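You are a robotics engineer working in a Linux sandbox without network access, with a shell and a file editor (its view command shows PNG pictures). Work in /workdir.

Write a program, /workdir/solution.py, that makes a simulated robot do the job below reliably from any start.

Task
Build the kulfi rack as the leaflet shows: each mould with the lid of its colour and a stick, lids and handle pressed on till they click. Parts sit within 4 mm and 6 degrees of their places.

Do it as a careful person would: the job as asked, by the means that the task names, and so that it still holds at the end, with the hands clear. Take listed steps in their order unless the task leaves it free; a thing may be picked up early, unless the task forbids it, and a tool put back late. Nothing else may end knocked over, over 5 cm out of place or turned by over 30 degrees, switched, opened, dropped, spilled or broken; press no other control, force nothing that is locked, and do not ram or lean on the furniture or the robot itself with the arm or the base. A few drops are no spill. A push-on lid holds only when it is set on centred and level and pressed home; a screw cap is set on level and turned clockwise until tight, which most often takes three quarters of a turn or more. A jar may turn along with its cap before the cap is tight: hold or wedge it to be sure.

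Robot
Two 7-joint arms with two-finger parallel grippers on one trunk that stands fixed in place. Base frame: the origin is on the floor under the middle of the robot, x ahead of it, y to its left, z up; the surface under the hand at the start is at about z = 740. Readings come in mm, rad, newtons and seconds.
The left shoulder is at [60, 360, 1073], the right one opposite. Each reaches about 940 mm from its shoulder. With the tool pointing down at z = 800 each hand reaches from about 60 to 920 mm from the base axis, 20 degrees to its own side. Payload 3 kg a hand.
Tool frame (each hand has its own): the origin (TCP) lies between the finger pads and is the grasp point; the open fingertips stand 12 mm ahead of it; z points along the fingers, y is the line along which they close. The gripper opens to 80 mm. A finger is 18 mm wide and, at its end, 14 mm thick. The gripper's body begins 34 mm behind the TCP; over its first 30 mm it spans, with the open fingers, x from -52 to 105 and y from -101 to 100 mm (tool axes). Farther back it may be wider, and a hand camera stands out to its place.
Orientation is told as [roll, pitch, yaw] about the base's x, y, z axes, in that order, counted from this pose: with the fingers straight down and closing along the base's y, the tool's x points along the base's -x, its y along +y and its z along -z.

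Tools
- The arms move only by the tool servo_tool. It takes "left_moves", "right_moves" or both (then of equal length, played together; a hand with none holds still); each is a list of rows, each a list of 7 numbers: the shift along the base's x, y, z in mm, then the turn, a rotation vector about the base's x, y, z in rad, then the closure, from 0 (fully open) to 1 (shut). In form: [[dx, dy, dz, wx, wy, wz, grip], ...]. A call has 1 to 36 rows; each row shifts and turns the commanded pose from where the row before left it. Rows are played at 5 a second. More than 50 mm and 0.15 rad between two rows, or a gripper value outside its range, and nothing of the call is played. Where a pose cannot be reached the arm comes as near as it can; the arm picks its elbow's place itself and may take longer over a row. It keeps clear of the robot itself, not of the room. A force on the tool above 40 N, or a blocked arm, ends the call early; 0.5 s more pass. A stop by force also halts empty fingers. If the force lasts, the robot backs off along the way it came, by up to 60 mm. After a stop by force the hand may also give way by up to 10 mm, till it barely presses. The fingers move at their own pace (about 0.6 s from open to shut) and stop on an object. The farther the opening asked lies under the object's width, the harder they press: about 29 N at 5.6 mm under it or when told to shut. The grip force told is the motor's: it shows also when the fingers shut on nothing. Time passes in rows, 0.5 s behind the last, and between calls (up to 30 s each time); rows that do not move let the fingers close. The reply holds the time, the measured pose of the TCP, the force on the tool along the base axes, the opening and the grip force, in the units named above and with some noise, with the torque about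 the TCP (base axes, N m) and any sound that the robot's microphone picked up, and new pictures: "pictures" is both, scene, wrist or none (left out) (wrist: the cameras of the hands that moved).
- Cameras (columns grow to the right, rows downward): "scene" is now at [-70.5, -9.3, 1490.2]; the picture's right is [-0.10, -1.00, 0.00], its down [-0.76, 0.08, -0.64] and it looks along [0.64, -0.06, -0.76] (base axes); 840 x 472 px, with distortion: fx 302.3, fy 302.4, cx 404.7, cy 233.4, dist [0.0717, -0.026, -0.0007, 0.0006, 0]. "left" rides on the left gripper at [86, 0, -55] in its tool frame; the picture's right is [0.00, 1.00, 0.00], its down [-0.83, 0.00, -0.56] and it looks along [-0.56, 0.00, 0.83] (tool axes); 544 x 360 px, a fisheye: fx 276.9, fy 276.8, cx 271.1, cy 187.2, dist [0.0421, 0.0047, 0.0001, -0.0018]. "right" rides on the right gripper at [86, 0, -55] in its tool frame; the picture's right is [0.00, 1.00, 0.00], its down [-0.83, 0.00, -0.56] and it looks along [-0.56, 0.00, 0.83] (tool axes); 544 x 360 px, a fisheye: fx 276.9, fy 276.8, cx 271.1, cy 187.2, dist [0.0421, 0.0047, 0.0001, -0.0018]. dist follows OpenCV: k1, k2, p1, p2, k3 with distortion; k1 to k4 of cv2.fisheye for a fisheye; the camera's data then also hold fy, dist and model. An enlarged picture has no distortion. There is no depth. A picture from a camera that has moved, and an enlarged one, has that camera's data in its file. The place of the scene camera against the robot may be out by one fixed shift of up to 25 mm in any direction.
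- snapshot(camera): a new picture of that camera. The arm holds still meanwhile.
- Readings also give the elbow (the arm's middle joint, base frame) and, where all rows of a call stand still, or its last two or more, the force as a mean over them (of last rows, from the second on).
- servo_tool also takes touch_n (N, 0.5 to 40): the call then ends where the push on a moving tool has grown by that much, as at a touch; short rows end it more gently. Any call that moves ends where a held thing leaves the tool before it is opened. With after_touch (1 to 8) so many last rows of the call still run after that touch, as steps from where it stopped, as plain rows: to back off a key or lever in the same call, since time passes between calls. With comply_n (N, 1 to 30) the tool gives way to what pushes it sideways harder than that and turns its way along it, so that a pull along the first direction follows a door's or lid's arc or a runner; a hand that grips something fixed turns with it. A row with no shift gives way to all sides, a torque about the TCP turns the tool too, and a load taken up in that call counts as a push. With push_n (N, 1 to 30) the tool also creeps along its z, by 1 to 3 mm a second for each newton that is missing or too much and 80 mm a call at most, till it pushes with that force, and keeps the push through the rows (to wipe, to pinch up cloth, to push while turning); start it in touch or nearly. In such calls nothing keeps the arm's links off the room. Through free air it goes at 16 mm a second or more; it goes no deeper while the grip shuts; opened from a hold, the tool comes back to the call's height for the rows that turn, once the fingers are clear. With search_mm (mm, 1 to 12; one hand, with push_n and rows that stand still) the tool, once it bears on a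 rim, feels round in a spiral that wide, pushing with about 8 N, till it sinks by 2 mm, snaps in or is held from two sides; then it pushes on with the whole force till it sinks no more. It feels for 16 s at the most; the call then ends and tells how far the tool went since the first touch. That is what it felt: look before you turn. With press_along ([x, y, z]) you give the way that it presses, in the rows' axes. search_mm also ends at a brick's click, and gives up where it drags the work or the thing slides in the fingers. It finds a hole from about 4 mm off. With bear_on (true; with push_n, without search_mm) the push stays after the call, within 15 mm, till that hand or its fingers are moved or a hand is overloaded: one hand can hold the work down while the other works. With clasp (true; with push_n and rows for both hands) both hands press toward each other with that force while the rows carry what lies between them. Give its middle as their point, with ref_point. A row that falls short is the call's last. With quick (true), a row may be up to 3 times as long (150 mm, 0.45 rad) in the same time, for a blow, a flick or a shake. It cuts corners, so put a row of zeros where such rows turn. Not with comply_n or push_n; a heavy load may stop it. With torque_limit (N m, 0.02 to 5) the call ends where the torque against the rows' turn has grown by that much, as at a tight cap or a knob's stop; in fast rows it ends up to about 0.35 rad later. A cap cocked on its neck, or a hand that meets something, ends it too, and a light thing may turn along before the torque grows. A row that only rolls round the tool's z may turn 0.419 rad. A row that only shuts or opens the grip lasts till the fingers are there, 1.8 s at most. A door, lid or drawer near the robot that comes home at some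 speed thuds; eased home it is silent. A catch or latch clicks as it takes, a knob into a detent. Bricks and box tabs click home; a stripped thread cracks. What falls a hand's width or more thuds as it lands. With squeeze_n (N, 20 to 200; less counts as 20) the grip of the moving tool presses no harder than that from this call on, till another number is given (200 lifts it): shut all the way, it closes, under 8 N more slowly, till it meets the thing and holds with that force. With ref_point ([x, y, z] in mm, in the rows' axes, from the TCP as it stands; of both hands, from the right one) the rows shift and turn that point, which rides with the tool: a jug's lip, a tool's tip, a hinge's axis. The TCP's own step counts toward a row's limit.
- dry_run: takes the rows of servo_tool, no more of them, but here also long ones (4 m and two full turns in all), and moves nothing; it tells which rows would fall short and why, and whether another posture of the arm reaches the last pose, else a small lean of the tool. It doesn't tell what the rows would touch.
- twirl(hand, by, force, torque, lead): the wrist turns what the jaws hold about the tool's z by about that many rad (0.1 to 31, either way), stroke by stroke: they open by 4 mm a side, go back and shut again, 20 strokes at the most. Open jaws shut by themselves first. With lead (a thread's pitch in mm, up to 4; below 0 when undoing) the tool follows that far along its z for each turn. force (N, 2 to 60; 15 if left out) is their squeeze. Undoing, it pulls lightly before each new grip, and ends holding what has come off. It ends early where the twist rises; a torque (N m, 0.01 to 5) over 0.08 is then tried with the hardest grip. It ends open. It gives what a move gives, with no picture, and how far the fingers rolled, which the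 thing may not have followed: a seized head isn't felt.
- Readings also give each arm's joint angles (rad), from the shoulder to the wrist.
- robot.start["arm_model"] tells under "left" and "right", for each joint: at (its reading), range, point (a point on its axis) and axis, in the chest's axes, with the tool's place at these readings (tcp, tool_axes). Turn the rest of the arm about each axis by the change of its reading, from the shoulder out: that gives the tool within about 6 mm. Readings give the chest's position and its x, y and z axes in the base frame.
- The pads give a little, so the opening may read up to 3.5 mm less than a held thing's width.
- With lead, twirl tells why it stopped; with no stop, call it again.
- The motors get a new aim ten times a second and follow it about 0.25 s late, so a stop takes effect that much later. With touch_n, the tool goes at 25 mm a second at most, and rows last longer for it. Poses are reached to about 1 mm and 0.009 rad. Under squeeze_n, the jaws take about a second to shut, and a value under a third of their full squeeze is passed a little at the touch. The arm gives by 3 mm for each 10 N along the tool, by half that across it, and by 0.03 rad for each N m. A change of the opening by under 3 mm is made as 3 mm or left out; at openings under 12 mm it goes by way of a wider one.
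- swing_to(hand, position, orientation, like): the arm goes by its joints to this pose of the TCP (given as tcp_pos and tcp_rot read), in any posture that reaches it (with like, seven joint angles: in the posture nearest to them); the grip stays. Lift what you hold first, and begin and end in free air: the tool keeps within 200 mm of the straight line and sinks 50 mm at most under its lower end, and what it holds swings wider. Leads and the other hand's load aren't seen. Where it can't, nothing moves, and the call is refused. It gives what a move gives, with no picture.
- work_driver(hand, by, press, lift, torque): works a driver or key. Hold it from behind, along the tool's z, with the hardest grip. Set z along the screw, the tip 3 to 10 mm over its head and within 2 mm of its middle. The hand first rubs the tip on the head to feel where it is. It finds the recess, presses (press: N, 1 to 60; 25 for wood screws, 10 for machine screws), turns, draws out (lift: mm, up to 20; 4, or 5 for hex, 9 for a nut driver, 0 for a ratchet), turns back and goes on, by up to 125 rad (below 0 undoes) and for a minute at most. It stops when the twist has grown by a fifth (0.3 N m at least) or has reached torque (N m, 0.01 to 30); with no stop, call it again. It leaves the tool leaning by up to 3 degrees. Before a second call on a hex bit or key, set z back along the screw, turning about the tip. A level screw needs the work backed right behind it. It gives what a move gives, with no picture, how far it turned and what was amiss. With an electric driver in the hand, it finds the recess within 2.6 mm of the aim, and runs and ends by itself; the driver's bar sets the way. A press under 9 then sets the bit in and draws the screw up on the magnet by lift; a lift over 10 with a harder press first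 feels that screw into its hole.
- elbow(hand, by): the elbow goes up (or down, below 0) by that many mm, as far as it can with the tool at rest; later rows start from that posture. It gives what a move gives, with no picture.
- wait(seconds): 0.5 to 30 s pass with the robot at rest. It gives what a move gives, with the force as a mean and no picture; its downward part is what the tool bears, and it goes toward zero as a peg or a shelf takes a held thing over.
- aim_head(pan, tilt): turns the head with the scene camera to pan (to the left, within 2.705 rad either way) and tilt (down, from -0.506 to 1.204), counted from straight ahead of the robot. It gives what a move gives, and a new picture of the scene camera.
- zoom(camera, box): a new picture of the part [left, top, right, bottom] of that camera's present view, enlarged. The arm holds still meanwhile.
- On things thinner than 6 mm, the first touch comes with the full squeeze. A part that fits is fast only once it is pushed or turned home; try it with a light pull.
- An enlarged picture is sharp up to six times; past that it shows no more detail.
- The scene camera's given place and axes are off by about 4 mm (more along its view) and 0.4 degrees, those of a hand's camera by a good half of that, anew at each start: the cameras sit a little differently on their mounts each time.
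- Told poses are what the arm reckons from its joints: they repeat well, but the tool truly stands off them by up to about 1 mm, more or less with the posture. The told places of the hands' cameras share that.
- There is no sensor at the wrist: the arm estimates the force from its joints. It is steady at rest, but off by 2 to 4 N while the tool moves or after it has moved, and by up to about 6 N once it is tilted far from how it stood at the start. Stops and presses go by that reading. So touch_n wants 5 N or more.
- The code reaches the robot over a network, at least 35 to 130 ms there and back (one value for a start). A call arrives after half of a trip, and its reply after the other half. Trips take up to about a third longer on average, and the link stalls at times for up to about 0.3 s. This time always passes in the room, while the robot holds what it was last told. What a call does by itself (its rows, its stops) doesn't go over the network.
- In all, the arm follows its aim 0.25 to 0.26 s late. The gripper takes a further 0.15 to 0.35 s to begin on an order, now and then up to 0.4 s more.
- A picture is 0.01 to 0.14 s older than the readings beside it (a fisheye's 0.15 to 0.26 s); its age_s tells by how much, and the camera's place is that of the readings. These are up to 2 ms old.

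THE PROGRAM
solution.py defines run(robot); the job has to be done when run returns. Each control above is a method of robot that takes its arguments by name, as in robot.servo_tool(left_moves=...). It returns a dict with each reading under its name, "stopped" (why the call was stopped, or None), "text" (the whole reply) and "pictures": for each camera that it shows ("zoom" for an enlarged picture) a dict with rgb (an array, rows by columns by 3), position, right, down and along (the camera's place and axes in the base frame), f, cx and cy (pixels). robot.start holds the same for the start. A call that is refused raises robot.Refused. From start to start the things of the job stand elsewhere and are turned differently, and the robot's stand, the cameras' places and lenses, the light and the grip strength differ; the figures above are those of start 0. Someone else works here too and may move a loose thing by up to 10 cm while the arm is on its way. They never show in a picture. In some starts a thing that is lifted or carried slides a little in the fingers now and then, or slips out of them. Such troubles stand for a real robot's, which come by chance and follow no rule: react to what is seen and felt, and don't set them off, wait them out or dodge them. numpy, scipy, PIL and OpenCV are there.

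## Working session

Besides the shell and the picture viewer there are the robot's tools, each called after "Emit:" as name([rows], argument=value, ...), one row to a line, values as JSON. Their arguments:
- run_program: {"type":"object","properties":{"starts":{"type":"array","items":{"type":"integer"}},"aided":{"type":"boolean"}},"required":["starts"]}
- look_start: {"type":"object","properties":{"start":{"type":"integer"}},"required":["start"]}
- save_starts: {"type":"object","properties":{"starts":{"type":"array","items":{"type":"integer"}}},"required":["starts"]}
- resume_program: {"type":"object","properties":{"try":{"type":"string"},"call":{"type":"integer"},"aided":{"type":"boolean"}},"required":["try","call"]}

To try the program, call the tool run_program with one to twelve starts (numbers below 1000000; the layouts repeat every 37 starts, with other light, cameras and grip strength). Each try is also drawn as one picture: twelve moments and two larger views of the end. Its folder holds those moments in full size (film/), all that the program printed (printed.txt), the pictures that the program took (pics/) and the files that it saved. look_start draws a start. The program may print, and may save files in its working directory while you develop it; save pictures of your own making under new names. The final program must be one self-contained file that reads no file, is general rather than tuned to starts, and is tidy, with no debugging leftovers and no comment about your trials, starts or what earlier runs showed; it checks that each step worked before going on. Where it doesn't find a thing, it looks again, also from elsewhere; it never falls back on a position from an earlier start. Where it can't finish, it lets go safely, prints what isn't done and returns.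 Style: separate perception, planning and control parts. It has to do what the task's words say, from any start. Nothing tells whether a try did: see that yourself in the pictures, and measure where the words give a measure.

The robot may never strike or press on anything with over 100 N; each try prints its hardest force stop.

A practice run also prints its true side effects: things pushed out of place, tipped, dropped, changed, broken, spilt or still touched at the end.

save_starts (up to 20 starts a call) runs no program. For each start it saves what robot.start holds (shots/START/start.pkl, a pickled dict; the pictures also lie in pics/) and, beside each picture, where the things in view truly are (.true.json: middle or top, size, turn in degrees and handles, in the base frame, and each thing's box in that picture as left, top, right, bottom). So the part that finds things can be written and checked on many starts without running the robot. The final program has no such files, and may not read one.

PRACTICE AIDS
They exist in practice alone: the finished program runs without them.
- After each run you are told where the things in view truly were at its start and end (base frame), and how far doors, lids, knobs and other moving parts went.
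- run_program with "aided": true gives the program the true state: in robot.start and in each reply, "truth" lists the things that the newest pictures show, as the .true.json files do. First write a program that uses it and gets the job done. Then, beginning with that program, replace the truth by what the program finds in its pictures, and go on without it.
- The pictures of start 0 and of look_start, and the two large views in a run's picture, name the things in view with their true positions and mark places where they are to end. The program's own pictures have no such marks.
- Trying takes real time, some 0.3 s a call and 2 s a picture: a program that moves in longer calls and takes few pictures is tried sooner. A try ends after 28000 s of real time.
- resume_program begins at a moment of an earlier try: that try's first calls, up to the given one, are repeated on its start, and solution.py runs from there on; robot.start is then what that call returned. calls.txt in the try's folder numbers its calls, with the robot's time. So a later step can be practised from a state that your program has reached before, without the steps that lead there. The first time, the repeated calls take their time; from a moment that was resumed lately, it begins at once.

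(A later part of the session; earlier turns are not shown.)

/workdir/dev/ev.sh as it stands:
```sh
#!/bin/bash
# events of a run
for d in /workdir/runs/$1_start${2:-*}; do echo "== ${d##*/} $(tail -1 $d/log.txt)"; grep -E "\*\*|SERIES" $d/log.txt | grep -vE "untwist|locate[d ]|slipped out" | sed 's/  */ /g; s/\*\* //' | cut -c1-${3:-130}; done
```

Emit:
run_program(starts=[102,103,104,105,106,107,108,109,110,111,112,113], aided=true)

```text
start 102: the program ran to its end; ended at 740 s after 398 calls; force stops 0; side effects: none; picture: runs/032_start102/film.png
truly, at the start (base frame, mm): kulfi rack base middle [596.0, 76.0, 753.0], turned 113.0 degrees; rack post middle [581.0, -173.0, 782.0], turned -108.0 degrees; rack post middle [558.0, -241.0, 782.0], turned -108.0 degrees; holed deck middle [404.0, 20.0, 762.0], turned -87.0 degrees; orange kulfi mould middle [646.0, 308.0, 782.0], turned -168.0 degrees; bamboo stick middle [624.0, -168.0, 810.0], turned -108.0 degrees; green kulfi mould middle [383.0, 299.0, 782.0], turned -59.0 degrees; bamboo stick middle [613.0, -202.0, 810.0], turned -108.0 degrees; pink kulfi mould middle [563.0, 327.0, 782.0], turned -60.0 degrees; bamboo stick middle [602.0, -236.0, 810.0], turned -108.0 degrees; purple kulfi mould middle [483.0, 346.0, 782.0], turned -123.0 degrees; bamboo stick middle [590.0, -271.0, 810.0], turned -108.0 degrees; orange mould lid middle [484.0, -280.0, 749.0], turned -84.0 degrees; green mould lid middle [459.0, -185.0, 749.0], turned 1.0 degrees; pink mould lid middle [794.0, -198.0, 749.0], turned -102.0 degrees; purple mould lid middle [710.0, -218.0, 749.0], turned -123.0 degrees
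truly, at the end (base frame, mm): kulfi rack base middle [596.0, 76.0, 753.0], turned 113.0 degrees; rack post middle [643.0, -36.0, 784.0], turned -55.0 degrees; rack post middle [549.0, 189.0, 784.0], turned -105.0 degrees; holed deck middle [596.0, 76.0, 800.0], turned -67.0 degrees; orange kulfi mould middle [565.0, 151.0, 792.0], turned -167.0 degrees; bamboo stick middle [628.0, 2.0, 817.0], turned -108.0 degrees; green kulfi mould middle [586.0, 100.0, 792.0], turned -76.0 degrees; bamboo stick middle [606.0, 51.0, 818.0], turned -109.0 degrees; pink kulfi mould middle [606.0, 51.0, 792.0], turned -78.0 degrees; bamboo stick middle [587.0, 100.0, 817.0], turned -106.0 degrees; purple kulfi mould middle [627.0, 2.0, 792.0], turned -131.0 degrees; bamboo stick middle [566.0, 151.0, 817.0], turned -105.0 degrees; orange mould lid middle [565.0, 151.0, 837.0], turned -63.0 degrees; green mould lid middle [586.0, 100.0, 837.0], turned 14.0 degrees; pink mould lid middle [606.0, 51.0, 837.0], turned -73.0 degrees; purple mould lid middle [627.0, 2.0, 837.0], turned -121.0 degrees
  740 ** The rack is built.

start 103: the program ran to its end; ended at 887 s after 453 calls; force stops 0; side effects: none; picture: runs/032_start103/film.png
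truly, at the start (base frame, mm): kulfi rack base middle [725.0, -5.0, 753.0], turned -129.0 degrees; rack post middle [582.0, -146.0, 782.0], turned -136.0 degrees; rack post middle [530.0, -196.0, 782.0], turned -136.0 degrees; holed deck middle [603.0, 73.0, 762.0], turned -133.0 degrees; orange kulfi mould middle [784.0, 203.0, 782.0], turned -44.0 degrees; bamboo stick middle [623.0, -163.0, 810.0], turned -136.0 degrees; green kulfi mould middle [802.0, 315.0, 782.0], turned 146.0 degrees; bamboo stick middle [597.0, -187.0, 810.0], turned -136.0 degrees; pink kulfi mould middle [866.0, 181.0, 782.0], turned 87.0 degrees; bamboo stick middle [571.0, -212.0, 810.0], turned -136.0 degrees; purple kulfi mould middle [917.0, 124.0, 782.0], turned -51.0 degrees; bamboo stick middle [545.0, -237.0, 810.0], turned -136.0 degrees; orange mould lid middle [391.0, -134.0, 749.0], turned -66.0 degrees; green mould lid middle [442.0, -69.0, 749.0], turned -132.0 degrees; pink mould lid middle [446.0, -189.0, 749.0], turned -156.0 degrees; purple mould lid middle [397.0, -3.0, 749.0], turned 88.0 degrees
truly, at the end (base frame, mm): kulfi rack base middle [725.0, -5.0, 753.0], turned -129.0 degrees; rack post middle [648.0, -100.0, 784.0], turned 87.0 degrees; rack post middle [801.0, 90.0, 784.0], turned -85.0 degrees; holed deck middle [725.0, -5.0, 800.0], turned 51.0 degrees; orange kulfi mould middle [777.0, 58.0, 792.0], turned -49.0 degrees; bamboo stick middle [674.0, -68.0, 817.0], turned -139.0 degrees; green kulfi mould middle [742.0, 16.0, 792.0], turned 164.0 degrees; bamboo stick middle [710.0, -26.0, 817.0], turned -139.0 degrees; pink kulfi mould middle [709.0, -26.0, 792.0], turned 166.0 degrees; bamboo stick middle [742.0, 17.0, 817.0], turned -138.0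 degrees; purple kulfi mould middle [675.0, -69.0, 792.0], turned 43.0 degrees; bamboo stick middle [776.0, 59.0, 817.0], turned -138.0 degrees; orange mould lid middle [777.0, 58.0, 837.0], turned -123.0 degrees; green mould lid middle [742.0, 16.0, 837.0], turned -145.0 degrees; pink mould lid middle [709.0, -26.0, 837.0], turned -155.0 degrees; purple mould lid middle [675.0, -69.0, 837.0], turned 75.0 degrees
  237 ** untwist right [-96.5 -40.8 126.7 131.1  16.1  15.8  63.1]
  316 ** deck: the deck slipped out of the fingers
  316 ** locate deck [589.1  85.2 899.7]
  337 ** located deck True [588.8  85.  764.8] lean 0
  396 ** untwist right [-133.4   43.   150.    97.3  -23.1  119.7   11.9]
  887 ** The rack is built.

start 104: the program ran to its end; ended at 764 s after 411 calls; force stops 0; side effects: none; picture: runs/032_start104/film.png
truly, at the start (base frame, mm): kulfi rack base middle [699.0, -13.0, 753.0], turned -137.0 degrees; rack post middle [633.0, -255.0, 782.0], turned -112.0 degrees; rack post middle [606.0, -321.0, 782.0], turned -112.0 degrees; holed deck middle [606.0, 80.0, 762.0], turned -135.0 degrees; orange kulfi mould middle [799.0, 282.0, 782.0], turned 82.0 degrees; bamboo stick middle [677.0, -253.0, 810.0], turned -112.0 degrees; green kulfi mould middle [827.0, 128.0, 782.0], turned 97.0 degrees; bamboo stick middle [663.0, -286.0, 810.0], turned -112.0 degrees; pink kulfi mould middle [894.0, 195.0, 782.0], turned 171.0 degrees; bamboo stick middle [650.0, -320.0, 810.0], turned -112.0 degrees; purple kulfi mould middle [743.0, 227.0, 782.0], turned -173.0 degrees; bamboo stick middle [636.0, -353.0, 810.0], turned -112.0 degrees; orange mould lid middle [415.0, -120.0, 749.0], turned 92.0 degrees; green mould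 lid middle [450.0, -21.0, 749.0], turned 41.0 degrees; pink mould lid middle [548.0, -214.0, 749.0], turned 45.0 degrees; purple mould lid middle [537.0, -136.0, 749.0], turned -46.0 degrees
truly, at the end (base frame, mm): kulfi rack base middle [699.0, -13.0, 753.0], turned -137.0 degrees; rack post middle [788.0, 71.0, 784.0], turned 7.0 degrees; rack post middle [611.0, -97.0, 784.0], turned -38.0 degrees; holed deck middle [700.0, -13.0, 800.0], turned 44.0 degrees; orange kulfi mould middle [760.0, 43.0, 792.0], turned 2.0 degrees; bamboo stick middle [760.0, 43.0, 817.0], turned -108.0 degrees; green kulfi mould middle [720.0, 5.0, 792.0], turned 170.0 degrees; bamboo stick middle [721.0, 5.0, 817.0], turned -108.0 degrees; pink kulfi mould middle [681.0, -31.0, 792.0], turned -99.0 degrees; bamboo stick middle [642.0, -69.0, 817.0], turned -112.0 degrees; purple kulfi mould middle [642.0, -69.0, 792.0], turned 163.0 degrees; bamboo stick middle [682.0, -31.0, 818.0], turned -112.0 degrees; orange mould lid middle [760.0, 43.0, 837.0], turned 44.0 degrees; green mould lid middle [720.0, 5.0, 837.0], turned 49.0 degrees; pink mould lid middle [681.0, -31.0, 837.0], turned 46.0 degrees; purple mould lid middle [642.0, -69.0, 837.0], turned -48.0 degrees
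  277 ** untwist right [-134.2   43.2  150.2   97.8  -22.7  119.1   11.5]
  605 ** locate stick [759.1  42.9 817.5]
  618 ** located stick True [759.5  42.7 817.5] lean 0
  764 ** The rack is built.

start 105: the program ran to its end; ended at 771 s after 423 calls; force stops 0; side effects: none; picture: runs/032_start105/film.png
truly, at the start (base frame, mm): kulfi rack base middle [671.0, 14.0, 753.0], turned -131.0 degrees; rack post middle [640.0, -218.0, 782.0], turned -110.0 degrees; rack post middle [615.0, -286.0, 782.0], turned -110.0 degrees; holed deck middle [555.0, 128.0, 762.0], turned -134.0 degrees; orange kulfi mould middle [785.0, 273.0, 782.0], turned 69.0 degrees; bamboo stick middle [684.0, -216.0, 810.0], turned -110.0 degrees; green kulfi mould middle [692.0, 262.0, 782.0], turned 132.0 degrees; bamboo stick middle [671.0, -249.0, 810.0], turned -110.0 degrees; pink kulfi mould middle [921.0, 195.0, 782.0], turned -68.0 degrees; bamboo stick middle [659.0, -283.0, 810.0], turned -110.0 degrees; purple kulfi mould middle [790.0, 185.0, 782.0], turned -41.0 degrees; bamboo stick middle [646.0, -317.0, 810.0], turned -110.0 degrees; orange mould lid middle [441.0, -72.0, 749.0], turned 32.0 degrees; green mould lid middle [382.0, -24.0, 749.0], turned -57.0 degrees; pink mould lid middle [568.0, -171.0, 749.0], turned 9.0 degrees; purple mould lid middle [486.0, -136.0, 749.0], turned -66.0 degrees
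truly, at the end (base frame, mm): kulfi rack base middle [671.0, 14.0, 753.0], turned -131.0 degrees; rack post middle [752.0, 106.0, 784.0], turned -10.0 degrees; rack post middle [591.0, -78.0, 784.0], turned -101.0 degrees; holed deck middle [672.0, 14.0, 800.0], turned 49.0 degrees; orange kulfi mould middle [726.0, 74.0, 792.0], turned 62.0 degrees; bamboo stick middle [619.0, -46.0, 817.0], turned -110.0 degrees; green kulfi mould middle [691.0, 34.0, 792.0], turned 94.0 degrees; bamboo stick middle [691.0, 34.0, 817.0], turned -103.0 degrees; pink kulfi mould middle [654.0, -6.0, 792.0], turned -6.0 degrees; bamboo stick middle [654.0, -6.0, 818.0], turned -110.0 degrees; purple kulfi mould middle [619.0, -47.0, 792.0], turned -42.0 degrees; bamboo stick middle [726.0, 75.0, 817.0], turned -110.0 degrees; orange mould lid middle [726.0, 74.0, 837.0], turned -5.0 degrees; green mould lid middle [691.0, 34.0, 837.0], turned -66.0 degrees; pink mould lid middle [654.0, -6.0, 837.0], turned 11.0 degrees; purple mould lid middle [619.0, -47.0, 837.0], turned -65.0 degrees
  415 ** orange lid: the orange lid slipped out of the fingers
  415 ** locate orange lid [462.7 -60.5 832.1]
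  428 ** located orange lid True [469.7 -58.5 749.6] lean 0
  709 ** untwist right [-126.9   46.2  148.8   97.4  -26.   121.2   15.8]
  771 ** The rack is built.

start 106: the program ran to its end; ended at 802 s after 415 calls; force stops 0; side effects: none; picture: runs/032_start106/film.png
truly, at the start (base frame, mm): kulfi rack base middle [749.0, -92.0, 753.0], turned -135.0 degrees; rack post middle [591.0, -289.0, 782.0], turned -131.0 degrees; rack post middle [544.0, -344.0, 782.0], turned -131.0 degrees; holed deck middle [591.0, 7.0, 762.0], turned -135.0 degrees; orange kulfi mould middle [910.0, 46.0, 782.0], turned 83.0 degrees; bamboo stick middle [633.0, -302.0, 810.0], turned -131.0 degrees; green kulfi mould middle [718.0, 163.0, 782.0], turned -38.0 degrees; bamboo stick middle [610.0, -329.0, 810.0], turned -131.0 degrees; pink kulfi mould middle [812.0, 112.0, 782.0], turned -77.0 degrees; bamboo stick middle [586.0, -356.0, 810.0], turned -131.0 degrees; purple kulfi mould middle [797.0, 213.0, 782.0], turned 157.0 degrees; bamboo stick middle [562.0, -383.0, 810.0], turned -131.0 degrees; orange mould lid middle [413.0, -239.0, 749.0], turned 16.0 degrees; green mould lid middle [431.0, -114.0, 749.0], turned 89.0 degrees; pink mould lid middle [502.0, -274.0, 749.0], turned 96.0 degrees; purple mould lid middle [570.0, -193.0, 749.0], turned -129.0 degrees
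truly, at the end (base frame, mm): kulfi rack base middle [749.0, -92.0, 753.0], turned -135.0 degrees; rack post middle [663.0, -177.0, 784.0], turned -98.0 degrees; rack post middle [836.0, -6.0, 784.0], turned -54.0 degrees; holed deck middle [749.0, -92.0, 800.0], turned 45.0 degrees; orange kulfi mould middle [807.0, -35.0, 792.0], turned 80.0 degrees; bamboo stick middle [807.0, -35.0, 817.0], turned -122.0 degrees; green kulfi mould middle [769.0, -73.0, 792.0], turned -33.0 degrees; bamboo stick middle [730.0, -111.0, 817.0], turned -128.0 degrees; pink kulfi mould middle [729.0, -112.0, 792.0], turned -77.0 degrees; bamboo stick middle [692.0, -150.0, 817.0], turned -133.0 degrees; purple kulfi mould middle [692.0, -150.0, 792.0], turned 159.0 degrees; bamboo stick middle [769.0, -73.0, 817.0], turned -119.0 degrees; orange mould lid middle [807.0, -35.0, 837.0], turned 116.0 degrees; green mould lid middle [769.0, -73.0, 837.0], turned 72.0 degrees; pink mould lid middle [729.0, -112.0, 837.0], turned 91.0 degrees; purple mould lid middle [692.0, -150.0, 837.0], turned -127.0 degrees
  158 ** untwist right [-118.6  -26.9  127.2  152.3   -3.3   -8.9   52.4]
  280 ** untwist right [-134.6   43.   150.3   97.7  -22.5  119.2   11.5]
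  677 ** green stick: the stick does not go in
  802 ** The rack is built.

start 107: the program ran to its end; ended at 749 s after 388 calls; force stops 0; side effects: none; picture: runs/032_start107/film.png
truly, at the start (base frame, mm): kulfi rack base middle [665.0, 29.0, 753.0], turned -86.0 degrees; rack post middle [710.0, -171.0, 782.0], turned -92.0 degrees; rack post middle [707.0, -243.0, 782.0], turned -92.0 degrees; holed deck middle [522.0, 35.0, 762.0], turned -90.0 degrees; orange kulfi mould middle [687.0, 259.0, 782.0], turned 73.0 degrees; bamboo stick middle [750.0, -155.0, 810.0], turned -92.0 degrees; green kulfi mould middle [655.0, 345.0, 782.0], turned 7.0 degrees; bamboo stick middle [749.0, -191.0, 810.0], turned -92.0 degrees; pink kulfi mould middle [532.0, 299.0, 782.0], turned -94.0 degrees; bamboo stick middle [748.0, -226.0, 810.0], turned -92.0 degrees; purple kulfi mould middle [598.0, 235.0, 782.0], turned 94.0 degrees; bamboo stick middle [746.0, -263.0, 810.0], turned -92.0 degrees; orange mould lid middle [635.0, -252.0, 749.0], turned 73.0 degrees; green mould lid middle [511.0, -156.0, 749.0], turned 115.0 degrees; pink mould lid middle [866.0, -156.0, 749.0], turned -154.0 degrees; purple mould lid middle [607.0, -165.0, 749.0], turned -90.0 degrees
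truly, at the end (base frame, mm): kulfi rack base middle [665.0, 29.0, 753.0], turned -86.0 degrees; rack post middle [672.0, -93.0, 784.0], turned -57.0 degrees; rack post middle [658.0, 151.0, 784.0], turned 34.0 degrees; holed deck middle [666.0, 29.0, 800.0], turned 93.0 degrees; orange kulfi mould middle [661.0, 110.0, 792.0], turned 94.0 degrees; bamboo stick middle [670.0, -52.0, 817.0], turned -92.0 degrees; green kulfi mould middle [664.0, 56.0, 792.0], turned 20.0 degrees; bamboo stick middle [669.0, 3.0, 817.0], turned -89.0 degrees; pink kulfi mould middle [668.0, 3.0, 792.0], turned -79.0 degrees; bamboo stick middle [664.0, 56.0, 817.0], turned -88.0 degrees; purple kulfi mould middle [670.0, -53.0, 792.0], turned 100.0 degrees; bamboo stick middle [662.0, 110.0, 817.0], turned -96.0 degrees; orange mould lid middle [661.0, 110.0, 837.0], turned 95.0 degrees; green mould lid middle [664.0, 56.0, 837.0], turned 124.0 degrees; pink mould lid middle [668.0, 3.0, 837.0], turned -111.0 degrees; purple mould lid middle [670.0, -53.0, 837.0], turned -87.0 degrees
  749 ** The rack is built.

start 108: the program ran to its end; ended at 785 s after 411 calls; force stops 0; side effects: none; picture: runs/032_start108/film.png
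truly, at the start (base frame, mm): kulfi rack base middle [606.0, -9.0, 753.0], turned -95.0 degrees; rack post middle [597.0, -236.0, 782.0], turned -79.0 degrees; rack post middle [610.0, -306.0, 782.0], turned -79.0 degrees; holed deck middle [467.0, -3.0, 762.0], turned -92.0 degrees; orange kulfi mould middle [669.0, 205.0, 782.0], turned 128.0 degrees; bamboo stick middle [633.0, -211.0, 810.0], turned -79.0 degrees; green kulfi mould middle [544.0, 257.0, 782.0], turned -160.0 degrees; bamboo stick middle [639.0, -246.0, 810.0], turned -79.0 degrees; pink kulfi mould middle [691.0, 279.0, 782.0], turned 104.0 degrees; bamboo stick middle [646.0, -281.0, 810.0], turned -79.0 degrees; purple kulfi mould middle [469.0, 247.0, 782.0], turned -29.0 degrees; bamboo stick middle [653.0, -317.0, 810.0], turned -79.0 degrees; orange mould lid middle [433.0, -310.0, 749.0], turned 68.0 degrees; green mould lid middle [446.0, -214.0, 749.0], turned 170.0 degrees; pink mould lid middle [524.0, -299.0, 749.0], turned 146.0 degrees; purple mould lid middle [517.0, -213.0, 749.0], turned 78.0 degrees
truly, at the end (base frame, mm): kulfi rack base middle [606.0, -9.0, 753.0], turned -95.0 degrees; rack post middle [595.0, -130.0, 784.0], turned 149.0 degrees; rack post middle [617.0, 113.0, 784.0], turned 15.0 degrees; holed deck middle [606.0, -9.0, 800.0], turned 85.0 degrees; orange kulfi mould middle [613.0, 70.0, 792.0], turned 151.0 degrees; bamboo stick middle [597.0, -90.0, 817.0], turned -82.0 degrees; green kulfi mould middle [609.0, 17.0, 792.0], turned 94.0 degrees; bamboo stick middle [604.0, -35.0, 818.0], turned -81.0 degrees; pink kulfi mould middle [604.0, -36.0, 792.0], turned 116.0 degrees; bamboo stick middle [610.0, 17.0, 817.0], turned -81.0 degrees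; purple kulfi mould middle [597.0, -91.0, 792.0], turned -8.0 degrees; bamboo stick middle [613.0, 71.0, 817.0], turned -81.0 degrees; orange mould lid middle [613.0, 70.0, 837.0], turned 86.0 degrees; green mould lid middle [609.0, 17.0, 837.0], turned 178.0 degrees; pink mould lid middle [604.0, -36.0, 837.0], turned 152.0 degrees; purple mould lid middle [597.0, -91.0, 837.0], turned 76.0 degrees
  203 ** untwist right [  25.4   22.7  -13.9  128.3 -124.3   14.8  -32.2]
  311 ** untwist right [-134.5   43.   150.2   97.7  -22.4  119.2   11.1]
  785 ** The rack is built.

start 109: the program ran to its end; ended at 3027 s after 1224 calls; force stops 0; side effects: none; picture: runs/032_start109/film.png
truly, at the start (base frame, mm): kulfi rack base middle [530.0, 345.0, 753.0], turned -74.0 degrees; rack post middle [543.0, 109.0, 782.0], turned -86.0 degrees; rack post middle [549.0, 37.0, 782.0], turned -86.0 degrees; holed deck middle [363.0, 337.0, 762.0], turned -92.0 degrees; orange kulfi mould middle [483.0, 560.0, 782.0], turned 168.0 degrees; bamboo stick middle [582.0, 130.0, 810.0], turned -86.0 degrees; green kulfi mould middle [434.0, 640.0, 782.0], turned 175.0 degrees; bamboo stick middle [585.0, 94.0, 810.0], turned -86.0 degrees; pink kulfi mould middle [591.0, 584.0, 782.0], turned -35.0 degrees; bamboo stick middle [587.0, 58.0, 810.0], turned -86.0 degrees; purple kulfi mould middle [365.0, 577.0, 782.0], turned -119.0 degrees; bamboo stick middle [590.0, 22.0, 810.0], turned -86.0 degrees; orange mould lid middle [761.0, 73.0, 749.0], turned 65.0 degrees; green mould lid middle [341.0, 92.0, 749.0], turned -178.0 degrees; pink mould lid middle [454.0, 64.0, 749.0], turned -176.0 degrees; purple mould lid middle [424.0, 150.0, 749.0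], turned -109.0 degrees
truly, at the end (base frame, mm): kulfi rack base middle [530.0, 345.0, 753.0], turned -74.0 degrees; rack post middle [496.0, 462.0, 784.0], turned 165.0 degrees; rack post middle [563.0, 227.0, 784.0], turned 175.0 degrees; holed deck middle [529.0, 343.0, 801.0], turned -74.0 degrees; orange kulfi mould middle [509.0, 424.0, 796.0], turned 165.0 degrees; bamboo stick middle [451.0, 410.0, 742.0], turned 9.0 degrees; green kulfi mould middle [522.0, 369.0, 793.0], turned 150.0 degrees; bamboo stick middle [521.0, 369.0, 818.0], turned -80.0 degrees; pink kulfi mould middle [536.0, 318.0, 792.0], turned -44.0 degrees; bamboo stick middle [537.0, 317.0, 817.0], turned -73.0 degrees; purple kulfi mould middle [551.0, 265.0, 792.0], turned -98.0 degrees; bamboo stick middle [467.0, 322.0, 742.0], turned -155.0 degrees; orange mould lid middle [495.0, 408.0, 835.0], turned 96.0 degrees; green mould lid middle [522.0, 369.0, 837.0], turned -178.0 degrees; pink mould lid middle [536.0, 318.0, 837.0], turned -171.0 degrees; purple mould lid middle [551.0, 265.0, 837.0], turned -109.0 degrees
 2911 ** untwist right [ -2.5 -32.4  -9.   99.4  -4.9 112.6 -12. ]
 2966 ** purple stick: no part can be brought there
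 2973 ** untwist right [ -2.4 -32.2  -8.8  99.2  -5.1 112.7 -11.9]
 3023 ** purple stick: no part can be brought there
 3023 ** Giving up: the next step can't be done
 3027 ** Not done: orange stick, purple stick, handle

start 110: the program ran to its end; ended at 850 s after 413 calls; force stops 0; side effects: none; picture: runs/032_start110/film.png
truly, at the start (base frame, mm): kulfi rack base middle [662.0, 16.0, 753.0], turned -138.0 degrees; rack post middle [570.0, -176.0, 782.0], turned -136.0 degrees; rack post middle [518.0, -226.0, 782.0], turned -136.0 degrees; holed deck middle [601.0, 160.0, 762.0], turned -136.0 degrees; orange kulfi mould middle [798.0, 304.0, 782.0], turned -121.0 degrees; bamboo stick middle [611.0, -192.0, 810.0], turned -136.0 degrees; green kulfi mould middle [921.0, 213.0, 782.0], turned -61.0 degrees; bamboo stick middle [585.0, -217.0, 810.0], turned -136.0 degrees; pink kulfi mould middle [809.0, 29.0, 782.0], turned -121.0 degrees; bamboo stick middle [559.0, -242.0, 810.0], turned -136.0 degrees; purple kulfi mould middle [862.0, 103.0, 782.0], turned -107.0 degrees; bamboo stick middle [533.0, -267.0, 810.0], turned -136.0 degrees; orange mould lid middle [482.0, -97.0, 749.0], turned -15.0 degrees; green mould lid middle [393.0, -49.0, 749.0], turned -145.0 degrees; pink mould lid middle [629.0, -276.0, 749.0], turned 91.0 degrees; purple mould lid middle [399.0, -155.0, 749.0], turned -40.0 degrees
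truly, at the end (base frame, mm): kulfi rack base middle [662.0, 16.0, 753.0], turned -138.0 degrees; rack post middle [753.0, 97.0, 784.0], turned 178.0 degrees; rack post middle [570.0, -65.0, 784.0], turned -69.0 degrees; holed deck middle [661.0, 15.0, 800.0], turned 41.0 degrees; orange kulfi mould middle [723.0, 68.0, 792.0], turned -107.0 degrees; bamboo stick middle [600.0, -40.0, 818.0], turned -136.0 degrees; green kulfi mould middle [682.0, 32.0, 792.0], turned 11.0 degrees; bamboo stick middle [723.0, 68.0, 817.0], turned -131.0 degrees; pink kulfi mould middle [642.0, -3.0, 792.0], turned -65.0 degrees; bamboo stick middle [642.0, -3.0, 817.0], turned -136.0 degrees; purple kulfi mould middle [600.0, -39.0, 792.0], turned -63.0 degrees; bamboo stick middle [683.0, 33.0, 817.0], turned -134.0 degrees; orange mould lid middle [723.0, 68.0, 837.0], turned -17.0 degrees; green mould lid middle [682.0, 32.0, 837.0], turned -144.0 degrees; pink mould lid middle [642.0, -3.0, 837.0], turned 105.0 degrees; purple mould lid middle [600.0, -39.0, 837.0], turned -47.0 degrees
  550 ** untwist right [ 154.   -34.9 -122.6  143.   -67.1   25.8   19.1]
  850 ** The rack is built.

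start 111: the program ran to its end; ended at 2367 s after 1348 calls; force stops 0; side effects: ku stick2 on the floor; picture: runs/032_start111/film.png
truly, at the start (base frame, mm): kulfi rack base middle [643.0, -99.0, 753.0], turned -135.0 degrees; rack post middle [553.0, -315.0, 782.0], turned -142.0 degrees; rack post middle [497.0, -360.0, 782.0], turned -142.0 degrees; holed deck middle [517.0, 25.0, 762.0], turned -135.0 degrees; orange kulfi mould middle [815.0, 12.0, 782.0], turned 180.0 degrees; bamboo stick middle [592.0, -336.0, 810.0], turned -142.0 degrees; green kulfi mould middle [726.0, 112.0, 782.0], turned -127.0 degrees; bamboo stick middle [564.0, -358.0, 810.0], turned -142.0 degrees; pink kulfi mould middle [823.0, 127.0, 782.0], turned -154.0 degrees; bamboo stick middle [536.0, -380.0, 810.0], turned -142.0 degrees; purple kulfi mould middle [753.0, 233.0, 782.0], turned 120.0 degrees; bamboo stick middle [507.0, -403.0, 810.0], turned -142.0 degrees; orange mould lid middle [361.0, -203.0, 749.0], turned -171.0 degrees; green mould lid middle [385.0, -112.0, 749.0], turned -136.0 degrees; pink mould lid middle [447.0, -296.0, 749.0], turned 147.0 degrees; purple mould lid middle [484.0, -215.0, 749.0], turned -67.0 degrees
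truly, at the end (base frame, mm): kulfi rack base middle [643.0, -99.0, 753.0], turned -135.0 degrees; rack post middle [557.0, -185.0, 784.0], turned -112.0 degrees; rack post middle [730.0, -13.0, 784.0], turned -60.0 degrees; holed deck middle [644.0, -99.0, 800.0], turned 45.0 degrees; orange kulfi mould middle [702.0, -42.0, 792.0], turned -160.0 degrees; bamboo stick middle [664.0, -80.0, 818.0], turned -140.0 degrees; green kulfi mould middle [664.0, -81.0, 792.0], turned 179.0 degrees; bamboo stick middle [702.0, -43.0, 817.0], turned -140.0 degrees; pink kulfi mould middle [625.0, -119.0, 792.0], turned -126.0 degrees; purple kulfi mould middle [587.0, -157.0, 792.0], turned 81.0 degrees; orange mould lid middle [702.0, -42.0, 837.0], turned -170.0 degrees; green mould lid middle [664.0, -81.0, 837.0], turned -138.0 degrees; pink mould lid middle [625.0, -119.0, 837.0], turned 147.0 degrees; purple mould lid middle [587.0, -157.0, 837.0], turned -40.0 degrees; bow handle middle [550.0, -8.0, 804.0], turned -135.0 degrees
 2357 ** untwist right [  3.4 -26.8  14.1 134.7   6.5  71.4  13.9]
 2360 ** purple stick: no part can be brought there
 2360 ** untwist right [  5.2 -26.6  12.6 134.8   5.7  71.3  14.6]
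 2363 ** purple stick: no part can be brought there
 2363 ** Giving up: the next step can't be done
 2367 ** Not done: purple stick, handle

start 112: the program ran to its end; ended at 906 s after 461 calls; force stops 0; side effects: none; picture: runs/032_start112/film.png
truly, at the start (base frame, mm): kulfi rack base middle [661.0, 16.0, 753.0], turned -135.0 degrees; rack post middle [538.0, -168.0, 782.0], turned -137.0 degrees; rack post middle [485.0, -217.0, 782.0], turned -137.0 degrees; holed deck middle [585.0, 150.0, 762.0], turned -138.0 degrees; orange kulfi mould middle [840.0, 69.0, 782.0], turned 27.0 degrees; bamboo stick middle [578.0, -185.0, 810.0], turned -137.0 degrees; green kulfi mould middle [823.0, 281.0, 782.0], turned 6.0 degrees; bamboo stick middle [552.0, -210.0, 810.0], turned -137.0 degrees; pink kulfi mould middle [777.0, 181.0, 782.0], turned 166.0 degrees; bamboo stick middle [526.0, -234.0, 810.0], turned -137.0 degrees; purple kulfi mould middle [733.0, -50.0, 782.0], turned -41.0 degrees; bamboo stick middle [499.0, -259.0, 810.0], turned -137.0 degrees; orange mould lid middle [476.0, -101.0, 749.0], turned 129.0 degrees; green mould lid middle [580.0, -303.0, 749.0], turned -81.0 degrees; pink mould lid middle [379.0, -108.0, 749.0], turned -61.0 degrees; purple mould lid middle [452.0, -12.0, 749.0], turned -142.0 degrees
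truly, at the end (base frame, mm): kulfi rack base middle [661.0, 16.0, 753.0], turned -135.0 degrees; rack post middle [748.0, 102.0, 784.0], turned -80.0 degrees; rack post middle [574.0, -69.0, 784.0], turned -135.0 degrees; holed deck middle [661.0, 16.0, 800.0], turned 44.0 degrees; orange kulfi mould middle [720.0, 73.0, 792.0], turned 112.0 degrees; bamboo stick middle [642.0, -3.0, 818.0], turned -139.0 degrees; green kulfi mould middle [681.0, 35.0, 792.0], turned 49.0 degrees; bamboo stick middle [604.0, -41.0, 817.0], turned -134.0 degrees; pink kulfi mould middle [642.0, -4.0, 792.0], turned -146.0 degrees; bamboo stick middle [682.0, 35.0, 817.0], turned -134.0 degrees; purple kulfi mould middle [604.0, -41.0, 792.0], turned -53.0 degrees; bamboo stick middle [720.0, 73.0, 817.0], turned -138.0 degrees; orange mould lid middle [720.0, 73.0, 837.0], turned 89.0 degrees; green mould lid middle [681.0, 35.0, 837.0], turned -116.0 degrees; pink mould lid middle [642.0, -4.0, 837.0], turned -69.0 degrees; purple mould lid middle [604.0, -41.0, 837.0], turned -140.0 degrees
  535 ** orange lid: the orange lid is not where it was
  535 ** locate orange lid [ 476.6 -100.8  749.6]
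  550 ** located orange lid True [ 439.1 -178.1  749.6] lean 0
  602 ** untwist right [ 116.   -54.5 -116.3  126.3  -53.8   44.   -66.9]
  893 ** untwist left [-129.4   44.9  149.2   97.4  -25.   120.5   14.2]
  906 ** The rack is built.

start 113: the program ran to its end; ended at 784 s after 409 calls; force stops 0; side effects: none; picture: runs/032_start113/film.png
truly, at the start (base frame, mm): kulfi rack base middle [702.0, 68.0, 753.0], turned -136.0 degrees; rack post middle [638.0, -142.0, 782.0], turned -148.0 degrees; rack post middle [577.0, -181.0, 782.0], turned -148.0 degrees; holed deck middle [586.0, 162.0, 762.0], turned -135.0 degrees; orange kulfi mould middle [816.0, 249.0, 782.0], turned -162.0 degrees; bamboo stick middle [674.0, -167.0, 810.0], turned -148.0 degrees; green kulfi mould middle [867.0, 310.0, 782.0], turned -9.0 degrees; bamboo stick middle [644.0, -186.0, 810.0], turned -148.0 degrees; pink kulfi mould middle [754.0, 314.0, 782.0], turned 54.0 degrees; bamboo stick middle [614.0, -205.0, 810.0], turned -148.0 degrees; purple kulfi mould middle [872.0, 203.0, 782.0], turned 14.0 degrees; bamboo stick middle [583.0, -224.0, 810.0], turned -148.0 degrees; orange mould lid middle [412.0, -72.0, 749.0], turned 168.0 degrees; green mould lid middle [487.0, -15.0, 749.0], turned -89.0 degrees; pink mould lid middle [485.0, -137.0, 749.0], turned -103.0 degrees; purple mould lid middle [555.0, -74.0, 749.0], turned -134.0 degrees
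truly, at the end (base frame, mm): kulfi rack base middle [702.0, 68.0, 753.0], turned -136.0 degrees; rack post middle [615.0, -16.0, 784.0], turned -37.0 degrees; rack post middle [790.0, 153.0, 784.0], turned -89.0 degrees; holed deck middle [703.0, 67.0, 800.0], turned 44.0 degrees; orange kulfi mould middle [762.0, 123.0, 792.0], turned -163.0 degrees; bamboo stick middle [762.0, 123.0, 817.0], turned -151.0 degrees; green kulfi mould middle [722.0, 86.0, 792.0], turned 63.0 degrees; bamboo stick middle [683.0, 48.0, 817.0], turned -142.0 degrees; pink kulfi mould middle [683.0, 48.0, 792.0], turned 18.0 degrees; bamboo stick middle [643.0, 10.0, 817.0], turned -150.0 degrees; purple kulfi mould middle [643.0, 11.0, 792.0], turned 91.0 degrees; bamboo stick middle [723.0, 86.0, 817.0], turned -150.0 degrees; orange mould lid middle [762.0, 123.0, 837.0], turned 169.0 degrees; green mould lid middle [722.0, 86.0, 837.0], turned -87.0 degrees; pink mould lid middle [683.0, 48.0, 837.0], turned -105.0 degrees; purple mould lid middle [643.0, 11.0, 837.0], turned -136.0 degrees
  224 ** untwist right [-131.3   44.2  149.7   97.6  -24.2  120.    12.9]
  485 ** untwist left [ 114.    37.7 -155.8   98.7   16.   115.6  -39.1]
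  650 ** green stick: the stick does not go in
  784 ** The rack is built.
```

```bash
cd /workdir/dev && ./ev.sh 032 109 | head -70; ./ev.sh 032 111 | head -40; ./ev.sh 032 106; ./ev.sh 032 113; for s in 109 111; do grep -E "slipped" ../runs/032_start$s/log.txt | grep '\*\*'; done
```

```text
== 032_start109  3027 real 4415 s
 457 pink lid: the pink lid is not where it was
 556 SERIES [c37 at [772.3 94.4 749.5] way [-5. -8.7 0. ] len 60 lean 15 -> [730.3 21.6 749.5]]
 556 STEP RAKE orange lid [760.3 73.6 749.5] l+0:0
 576 SERIES [c37 at [772.3 94.4 749.5] way [-5. -8.7 0. ] len 60 lean 15 -> [730.3 21.6 749.5]]
 1208 SERIES [c29 at [571.4 163.1 742.5] way [10. 0.4 0. ] len 25 lean 0 -> [598.9 164. 742.5]] [c55 at [599.6 212.7 742.5] way [-
 1208 STEP RAKE stick [573.9 163.1 742.5] l+0:0
 1254 SERIES [c29 at [571.4 163.1 742.5] way [10. 0.4 0. ] len 25 lean 0 -> [598.9 164. 742.5]] [c55 at [599.6 212.7 742.5] way [-
 1326 SERIES [c43 at [623.3 151.3 742.3] way [1.4 9.9 0. ] len 30 lean 0 -> [579.1 187.5 742.3]] [c28 at [579.3 190. 742.3] way [ 
 1375 SERIES [c27 at [632.9 181. 742.4] way [1.7 9.9 0. ] len 5 lean 0 -> [585.7 193.6 742.4]] [c32 at [586. 196. 742.4] way [-1.1
 1430 SERIES [c31 at [586.7 197.3 742.3] way [-1.1 -9.9 0. ] len 40 lean 0 -> [582. 155.1 742.3]]
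 1470 SERIES [c36 at [635.1 156.5 742.3] way [-4. 9.2 0. ] len 10 lean 0 -> [582.8 159.5 742.3]]
 1513 SERIES [c30 at [633.9 167. 738.7] way [-1.8 9.8 0. ] len 15 lean 0 -> [584.5 168.1 740.2]] [c38 at [585.3 165.7 740.2] way [
 1567 SERIES [c38 at [584.5 165. 740.3] way [-5.7 8.2 0. ] len 35 lean 0 -> [563.7 196.1 740.3]]
 1611 SERIES [c31 at [576.8 198.7 742.4] way [ -0.4 -10. 0. ] len 40 lean 0 -> [575.1 156.3 742.4]]
 1676 orange stick: the stick does not go in
 1702 orange stick: the stick does not go in
 1727 orange stick: the stick does not go in
 1727 purple stick: the stick is not in
 1864 orange stick: the stick does not go in
 1888 orange stick: the stick does not go in
 1911 orange stick: the stick does not go in
 1911 orange stick: the stick is not in
 1987 orange stick: the stick does not go in
 2007 orange stick: the stick does not go in
 2033 orange stick: the stick does not go in
 2033 orange stick: the stick is not in
 2108 orange stick: the stick does not go in
 2132 orange stick: the stick does not go in
 2156 orange stick: the stick does not go in
 2156 orange stick: the stick is not in
 2236 orange stick: the stick does not go in
 2261 orange stick: the stick does not go in
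 2289 orange stick: the stick does not go in
 2289 orange stick: the stick is not in
 2327 orange stick: the fingers met something on the way to the stick
 2516 orange stick: no part can be brought there
 2568 orange stick: no part can be brought there
 2622 purple stick: no part can be brought there
 2676 purple stick: no part can be brought there
 2732 purple stick: no part can be brought there
 2784 purple stick: no part can be brought there
 2845 purple stick: no part can be brought there
 2905 purple stick: no part can be brought there
 2966 purple stick: no part can be brought there
 3023 purple stick: no part can be brought there
 3023 Giving up: the next step can't be done
 3027 Not done: orange stick, purple stick, handle
== 032_start111  2367 real 2757 s
 667 pink stick: the stick does not go in
 691 pink stick: the stick does not go in
 716 pink stick: the stick does not go in
 716 pink stick: the stick is not in
 768 pink stick: the fingers closed to 0 mm, not on the stick
 796 pink stick: the fingers closed to 0 mm, not on the stick
 824 pink stick: the fingers closed to 0 mm, not on the stick
 852 pink stick: the fingers closed to 0 mm, not on the stick
 993 pink stick: the fingers closed to 0 mm, not on the stick
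 1052 pink stick: the stick does not go in
 1081 pink stick: the stick does not go in
 1110 pink stick: the stick does not go in
 1110 pink stick: the stick is not in
 1174 purple stick: the fingers closed to 0 mm, not on the stick
 1627 purple stick: the fingers closed to 0 mm, not on the stick
 1953 purple stick: the fingers closed to 0 mm, not on the stick
 2346 purple stick: no part can be brought there
 2349 purple stick: no part can be brought there
 2352 purple stick: no part can be brought there
 2355 purple stick: no part can be brought there
 2357 purple stick: no part can be brought there
 2360 purple stick: no part can be brought there
 2363 purple stick: no part can be brought there
 2363 Giving up: the next step can't be done
 2367 Not done: purple stick, handle
== 032_start106   802 real 1020 s
 677 green stick: the stick does not go in
 802 The rack is built.
== 032_start113   784 real 1029 s
 650 green stick: the stick does not go in
 784 The rack is built.
  821 ** purple stick: the stick slipped out of the fingers
 2383 ** orange stick: the stick slipped out of the fingers
  881 ** pink stick: the stick slipped out of the fingers
```

View /workdir/runs/032_start109/film.png

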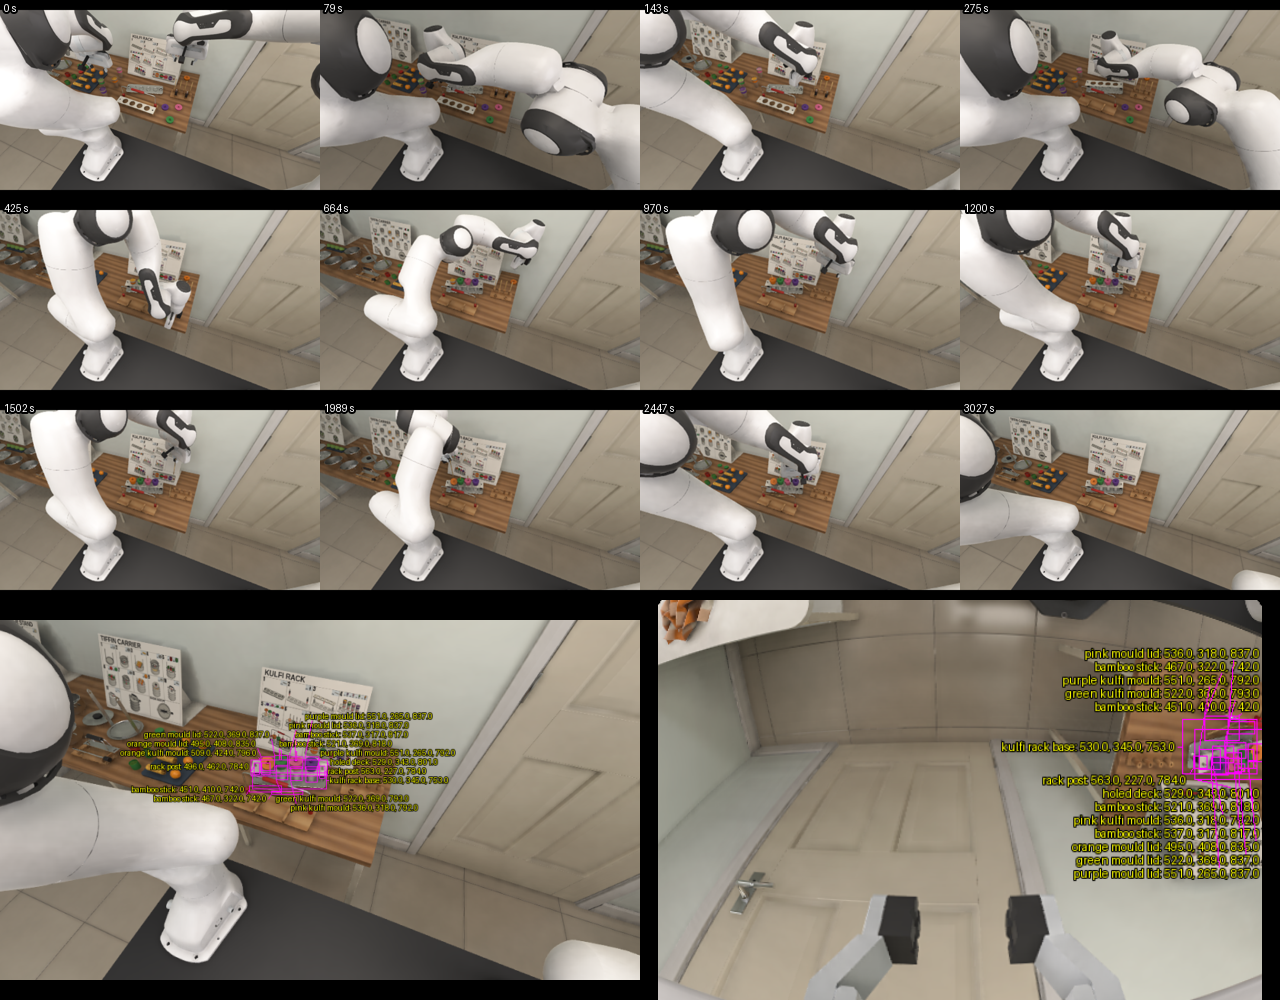

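```bash
cd /workdir/runs && c() { sed 's/  */ /g' | cut -c1-${1:-230}; }; echo == 111; awk '$1>=630 && $1<=720' 032_start111/log.txt | c; echo == 106;  awk '$1>=660 && $1<=700' 032_start106/log.txt | c
```

```text
== 111
 632 #332 r 16 [ 535.5 -379.9 910.4] [-0.1 0. 46. ] F [ 0.5 1.9 -0.3] gap 50.2
 632 fit149 sight stick q0.84 d [-1. 0.1 0. ] lean 0.1 dyaw -0.0 ERR [-0.7 0.2 0.8] tilt 0
 634 #334 r 3 [ 533.9 -379.2 894.8] [-0.2 0. 46. ] F [-0.4 -0.4 0.5] gap 22.4
 636 #335 r 6 {'touch_n': 10} [ 534. -379.6 865.9] [-0.2 0. 46. ] F [0.1 0.3 2.2] gap 22.4
 636 #336 r 2 [ 534.2 -379.7 865.6] [-0.2 0. 46. ] F [0.4 0.5 2.3] gap 22.4
 638 #337 r 3 [ 534.3 -379.7 865.6] [ 0.3 0.2 46. ] F [0.8 0.8 1.8] gap 4.8
 640 #338 r 7 [ 534.3 -379.9 912.5] [ 0.3 0.2 46. ] F [-0.6 -0.4 -2.8] gap 4.8
 645 #340 r 19 [ 624.4 -120.3 997.5] [ 0.4 0.1 45.4] F [-1. -1.8 -0.9] gap 4.8
 645 fit150 measure_hold stick q0.79 d [-1.7 -0.4 0.4] lean 1.4 dyaw 0.0 ERR [-2.4 -0.6 0.1] tilt 0
 645 fit151 measure_hold stick q0.74 d [-1.8 -0.6 7.9] lean 4.6 dyaw 0.0 ERR [-2.5 -0.9 7.6] tilt 0
 645 fit152 sight pink lid q0.81 d [-0.3 -0.3 -0. ] lean 0.0 dyaw 0.0 ERR [-1.2 0.3 -0. ] tilt 0
 647 #342 r 4 [ 625. -120.8 969.6] [ 0.1 -0.9 45. ] F [1.5 1.3 2.2] gap 4.8
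 648 #343 r 2 [ 624.9 -120.8 969.7] [ 0.1 -0.9 45. ] F [1.4 1.2 2.5] gap 4.8
 649 #344 r 2 [ 624.2 -119.6 968.5] [ 0.4 -1.3 45. ] F [0.2 1.4 1.6] gap 4.8
 650 #345 r 18 {'touch_n': 9} [ 625.1 -119.1 963.3] [ 0.4 -1.3 45. ] F [-0.1 -0.8 1.2] gap 4.8 stopped in row 4 (right hand): TOUCH
 667 #346 r 3 {'push_n': 12, 'search_mm': 4, 'press_along': [0, 0, -1]} [ 625.1 -120.1 963.1] [ 0.1 -1.8 45.6] F [ 0.6 -1.3 7.1] gap 4.8 the right tool went since the first touch: [0.3, -0.2, -0.1]
 667 ** pink stick: the stick does not go in
 669 #347 r 6 [ 625. -120.5 992.9] [ 0.1 -1.6 45.1] F [ 1.1 0.5 -2.1] gap 4.8
 670 #349 r 4 [ 624.5 -120.5 997.2] [ 0.2 -0.9 45.6] F [ 0.8 -0.2 -1.9] gap 4.8
 670 fit153 measure_hold stick q0.77 d [-0.6 0.1 -0. ] lean 0.6 dyaw 0.0 ERR [-3. -2.2 -0.2] tilt 2
 670 fit154 measure_hold stick q0.71 d [-1.7 0.1 8.1] lean 2.7 dyaw 0.0 ERR [-2.5 -1.8 7.5] tilt 2
 670 fit155 sight pink lid q0.83 d [-0.1 0.4 0. ] lean 0.0 dyaw 0.0 ERR [-1.3 0.7 -0. ] tilt 0
 673 #351 r 4 [ 625. -120.2 969.1] [ 0.1 -1.5 45.6] F [-0.8 0.7 2.4] gap 4.8
 674 #352 r 18 {'touch_n': 9} [ 626. -120. 963.] [ 0.1 -1.5 45.6] F [-1.4 0.3 1.3] gap 4.8 stopped in row 4 (right hand): TOUCH
 691 #353 r 3 {'push_n': 12, 'search_mm': 4, 'press_along': [0, 0, -1]} [ 626.1 -119.3 962.8] [ 0.1 -1.6 45.3] F [-0.9 -0.4 7.4] gap 4.8 the right tool went since the first touch: [1.1, 0.2, -0.1]
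 691 ** pink stick: the stick does not go in
 693 #354 r 6 [ 625.5 -120.1 993.2] [ 0.1 -1.6 45.3] F [-0.8 0.5 -1.8] gap 4.8
 694 #356 r 4 [ 624.6 -119.5 997.2] [-0.2 -1.2 45.3] F [ 0.6 -0.2 -0.9] gap 4.8
 694 fit156 measure_hold stick q0.75 d [ 0.6 -0.1 0.2] lean 0.4 dyaw 0.0 ERR [-3.9 -2.4 -0. ] tilt 3
 694 fit157 measure_hold stick q0.71 d [-1.2 -0.1 -3.6] lean 0.9 dyaw -0.0 ERR [-3.5 -2. -4.2] tilt 3
 694 fit158 sight pink lid q0.82 d [0.2 0. 0. ] lean 0.0 dyaw 0.0 ERR [-1.2 -0.3 -0. ] tilt 0
 696 #358 r 4 [ 624.8 -119. 968.6] [-0.2 -1.2 45.3] F [ 0.3 -0.5 0.7] gap 4.8
 698 #359 r 2 [ 624.7 -119.9 969.3] [ 0.2 -1.3 45.3] F [ 0.1 0. -0.3] gap 4.8
 699 #360 r 18 {'touch_n': 9} [ 625.3 -119.4 962.9] [ 0.3 -1.4 45.4] F [-1.2 1.6 1. ] gap 4.8 stopped in row 4 (right hand): TOUCH
 716 #361 r 3 {'push_n': 12, 'search_mm': 4, 'press_along': [0, 0, -1]} [ 625.6 -119.2 962.6] [ 0.2 -1.4 45.9] F [0.3 1.4 6.9] gap 4.8 the right tool went since the first touch: [0.7, 0.0, -0.2]
 716 ** pink stick: the stick does not go in
 716 ** pink stick: the stick is not in
 718 #362 r 6 [ 625.4 -119.6 993.5] [ 0.1 -1.4 45.4] F [-0.1 -1. -1.9] gap 4.8
== 106
 661 #333 r 4 [769. -71.5 969.2] [ 0. -7.6 30.1] F [-1.9 -0.4 0.1] gap 4.9
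 662 #334 r 2 [769. -71.5 969.3] [ 0. -7.6 30.1] F [-1.9 -0.3 0. ] gap 4.9
 663 #335 r 2 [769.7 -71.9 968.1] [ 0. -7.5 30.1] F [-1.6 -0.9 0.4] gap 4.9
 665 #336 r 18 {'touch_n': 9} [770. -71.7 963. ] [ 0. -7.5 30.1] F [-2.4 0.9 0.5] gap 4.9 stopped in row 4 (right hand): TOUCH
 677 #337 r 3 {'push_n': 12, 'search_mm': 4, 'press_along': [0, 0, -1]} [769.8 -72.2 882. ] [ 0. -7.5 30.1] F [-0.1 1. 2.4] gap 4.9
 677 ** green stick: the stick does not go in
 681 #338 r 15 [769.5 -72.4 997.1] [ 0. -7.6 30.1] F [0.1 0.4 0. ] gap 4.9
 682 #340 r 4 [769.6 -71.7 996.8] [ 0. -7.5 29.6] F [ 0.4 0.4 -0.5] gap 4.9
 682 fit162 measure_hold stick q0.85 d [0.8 0.6 0.1] lean 0.9 dyaw 0.0 ERR [0.4 0.8 0.7] tilt 1
 682 fit163 measure_hold stick q0.87 d [-1.1 -0.8 1.6] lean 1.9 dyaw -0.0 ERR [-1. 0. 1.6] tilt 1
 682 fit164 sight green lid q0.84 d [-0.1 -0.6 0.1] lean 0.0 dyaw 0.0 ERR [0.6 0.7 0.2] tilt 0
 684 #342 r 4 [769.2 -72.4 968.5] [-0.1 -6.8 29.6] F [-0.5 0.1 -0.2] gap 4.9
 688 #343 r 18 {'touch_n': 9} [769.3 -71.9 881. ] [-0.1 -6.8 29.6] F [-0.2 -1.4 -0.6] gap 4.9
 690 #344 r 7 {'touch_n': 9} [769.8 -72.1 872.5] [-0.1 -6.7 29.5] F [-1.3 -1.3 4.5] gap 4.9
 692 #345 r 3 [769.6 -72.1 874.1] [-0.1 -6.8 29.5] F [-0.5 -0.1 -2.7] gap 4.7
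 693 #346 r 3 [769.6 -72.1 874.2] [-0.1 -6.8 29.5] F [-0.5 -0.1 -2.7] gap 21.8
 695 #347 r 5 [769.4 -71.7 901.4] [-0.1 -6.8 29.5] F [-1.1 0.2 -1.4] gap 21.8
 696 #348 r 3 [769.7 -72.2 918.9] [-0.1 -6.8 29.5] F [-2.4 -0.4 -1.9] gap 21.8
 696 fit165 sees_in_place stick q0.91 d [0.3 0.4 0.3] lean 0.1 dyaw 0.0 ERR [0.9 1. 0.8] tilt 0
 696 STEP pink stick r+0:0 [ 609.2 -329.5 810.9]
```

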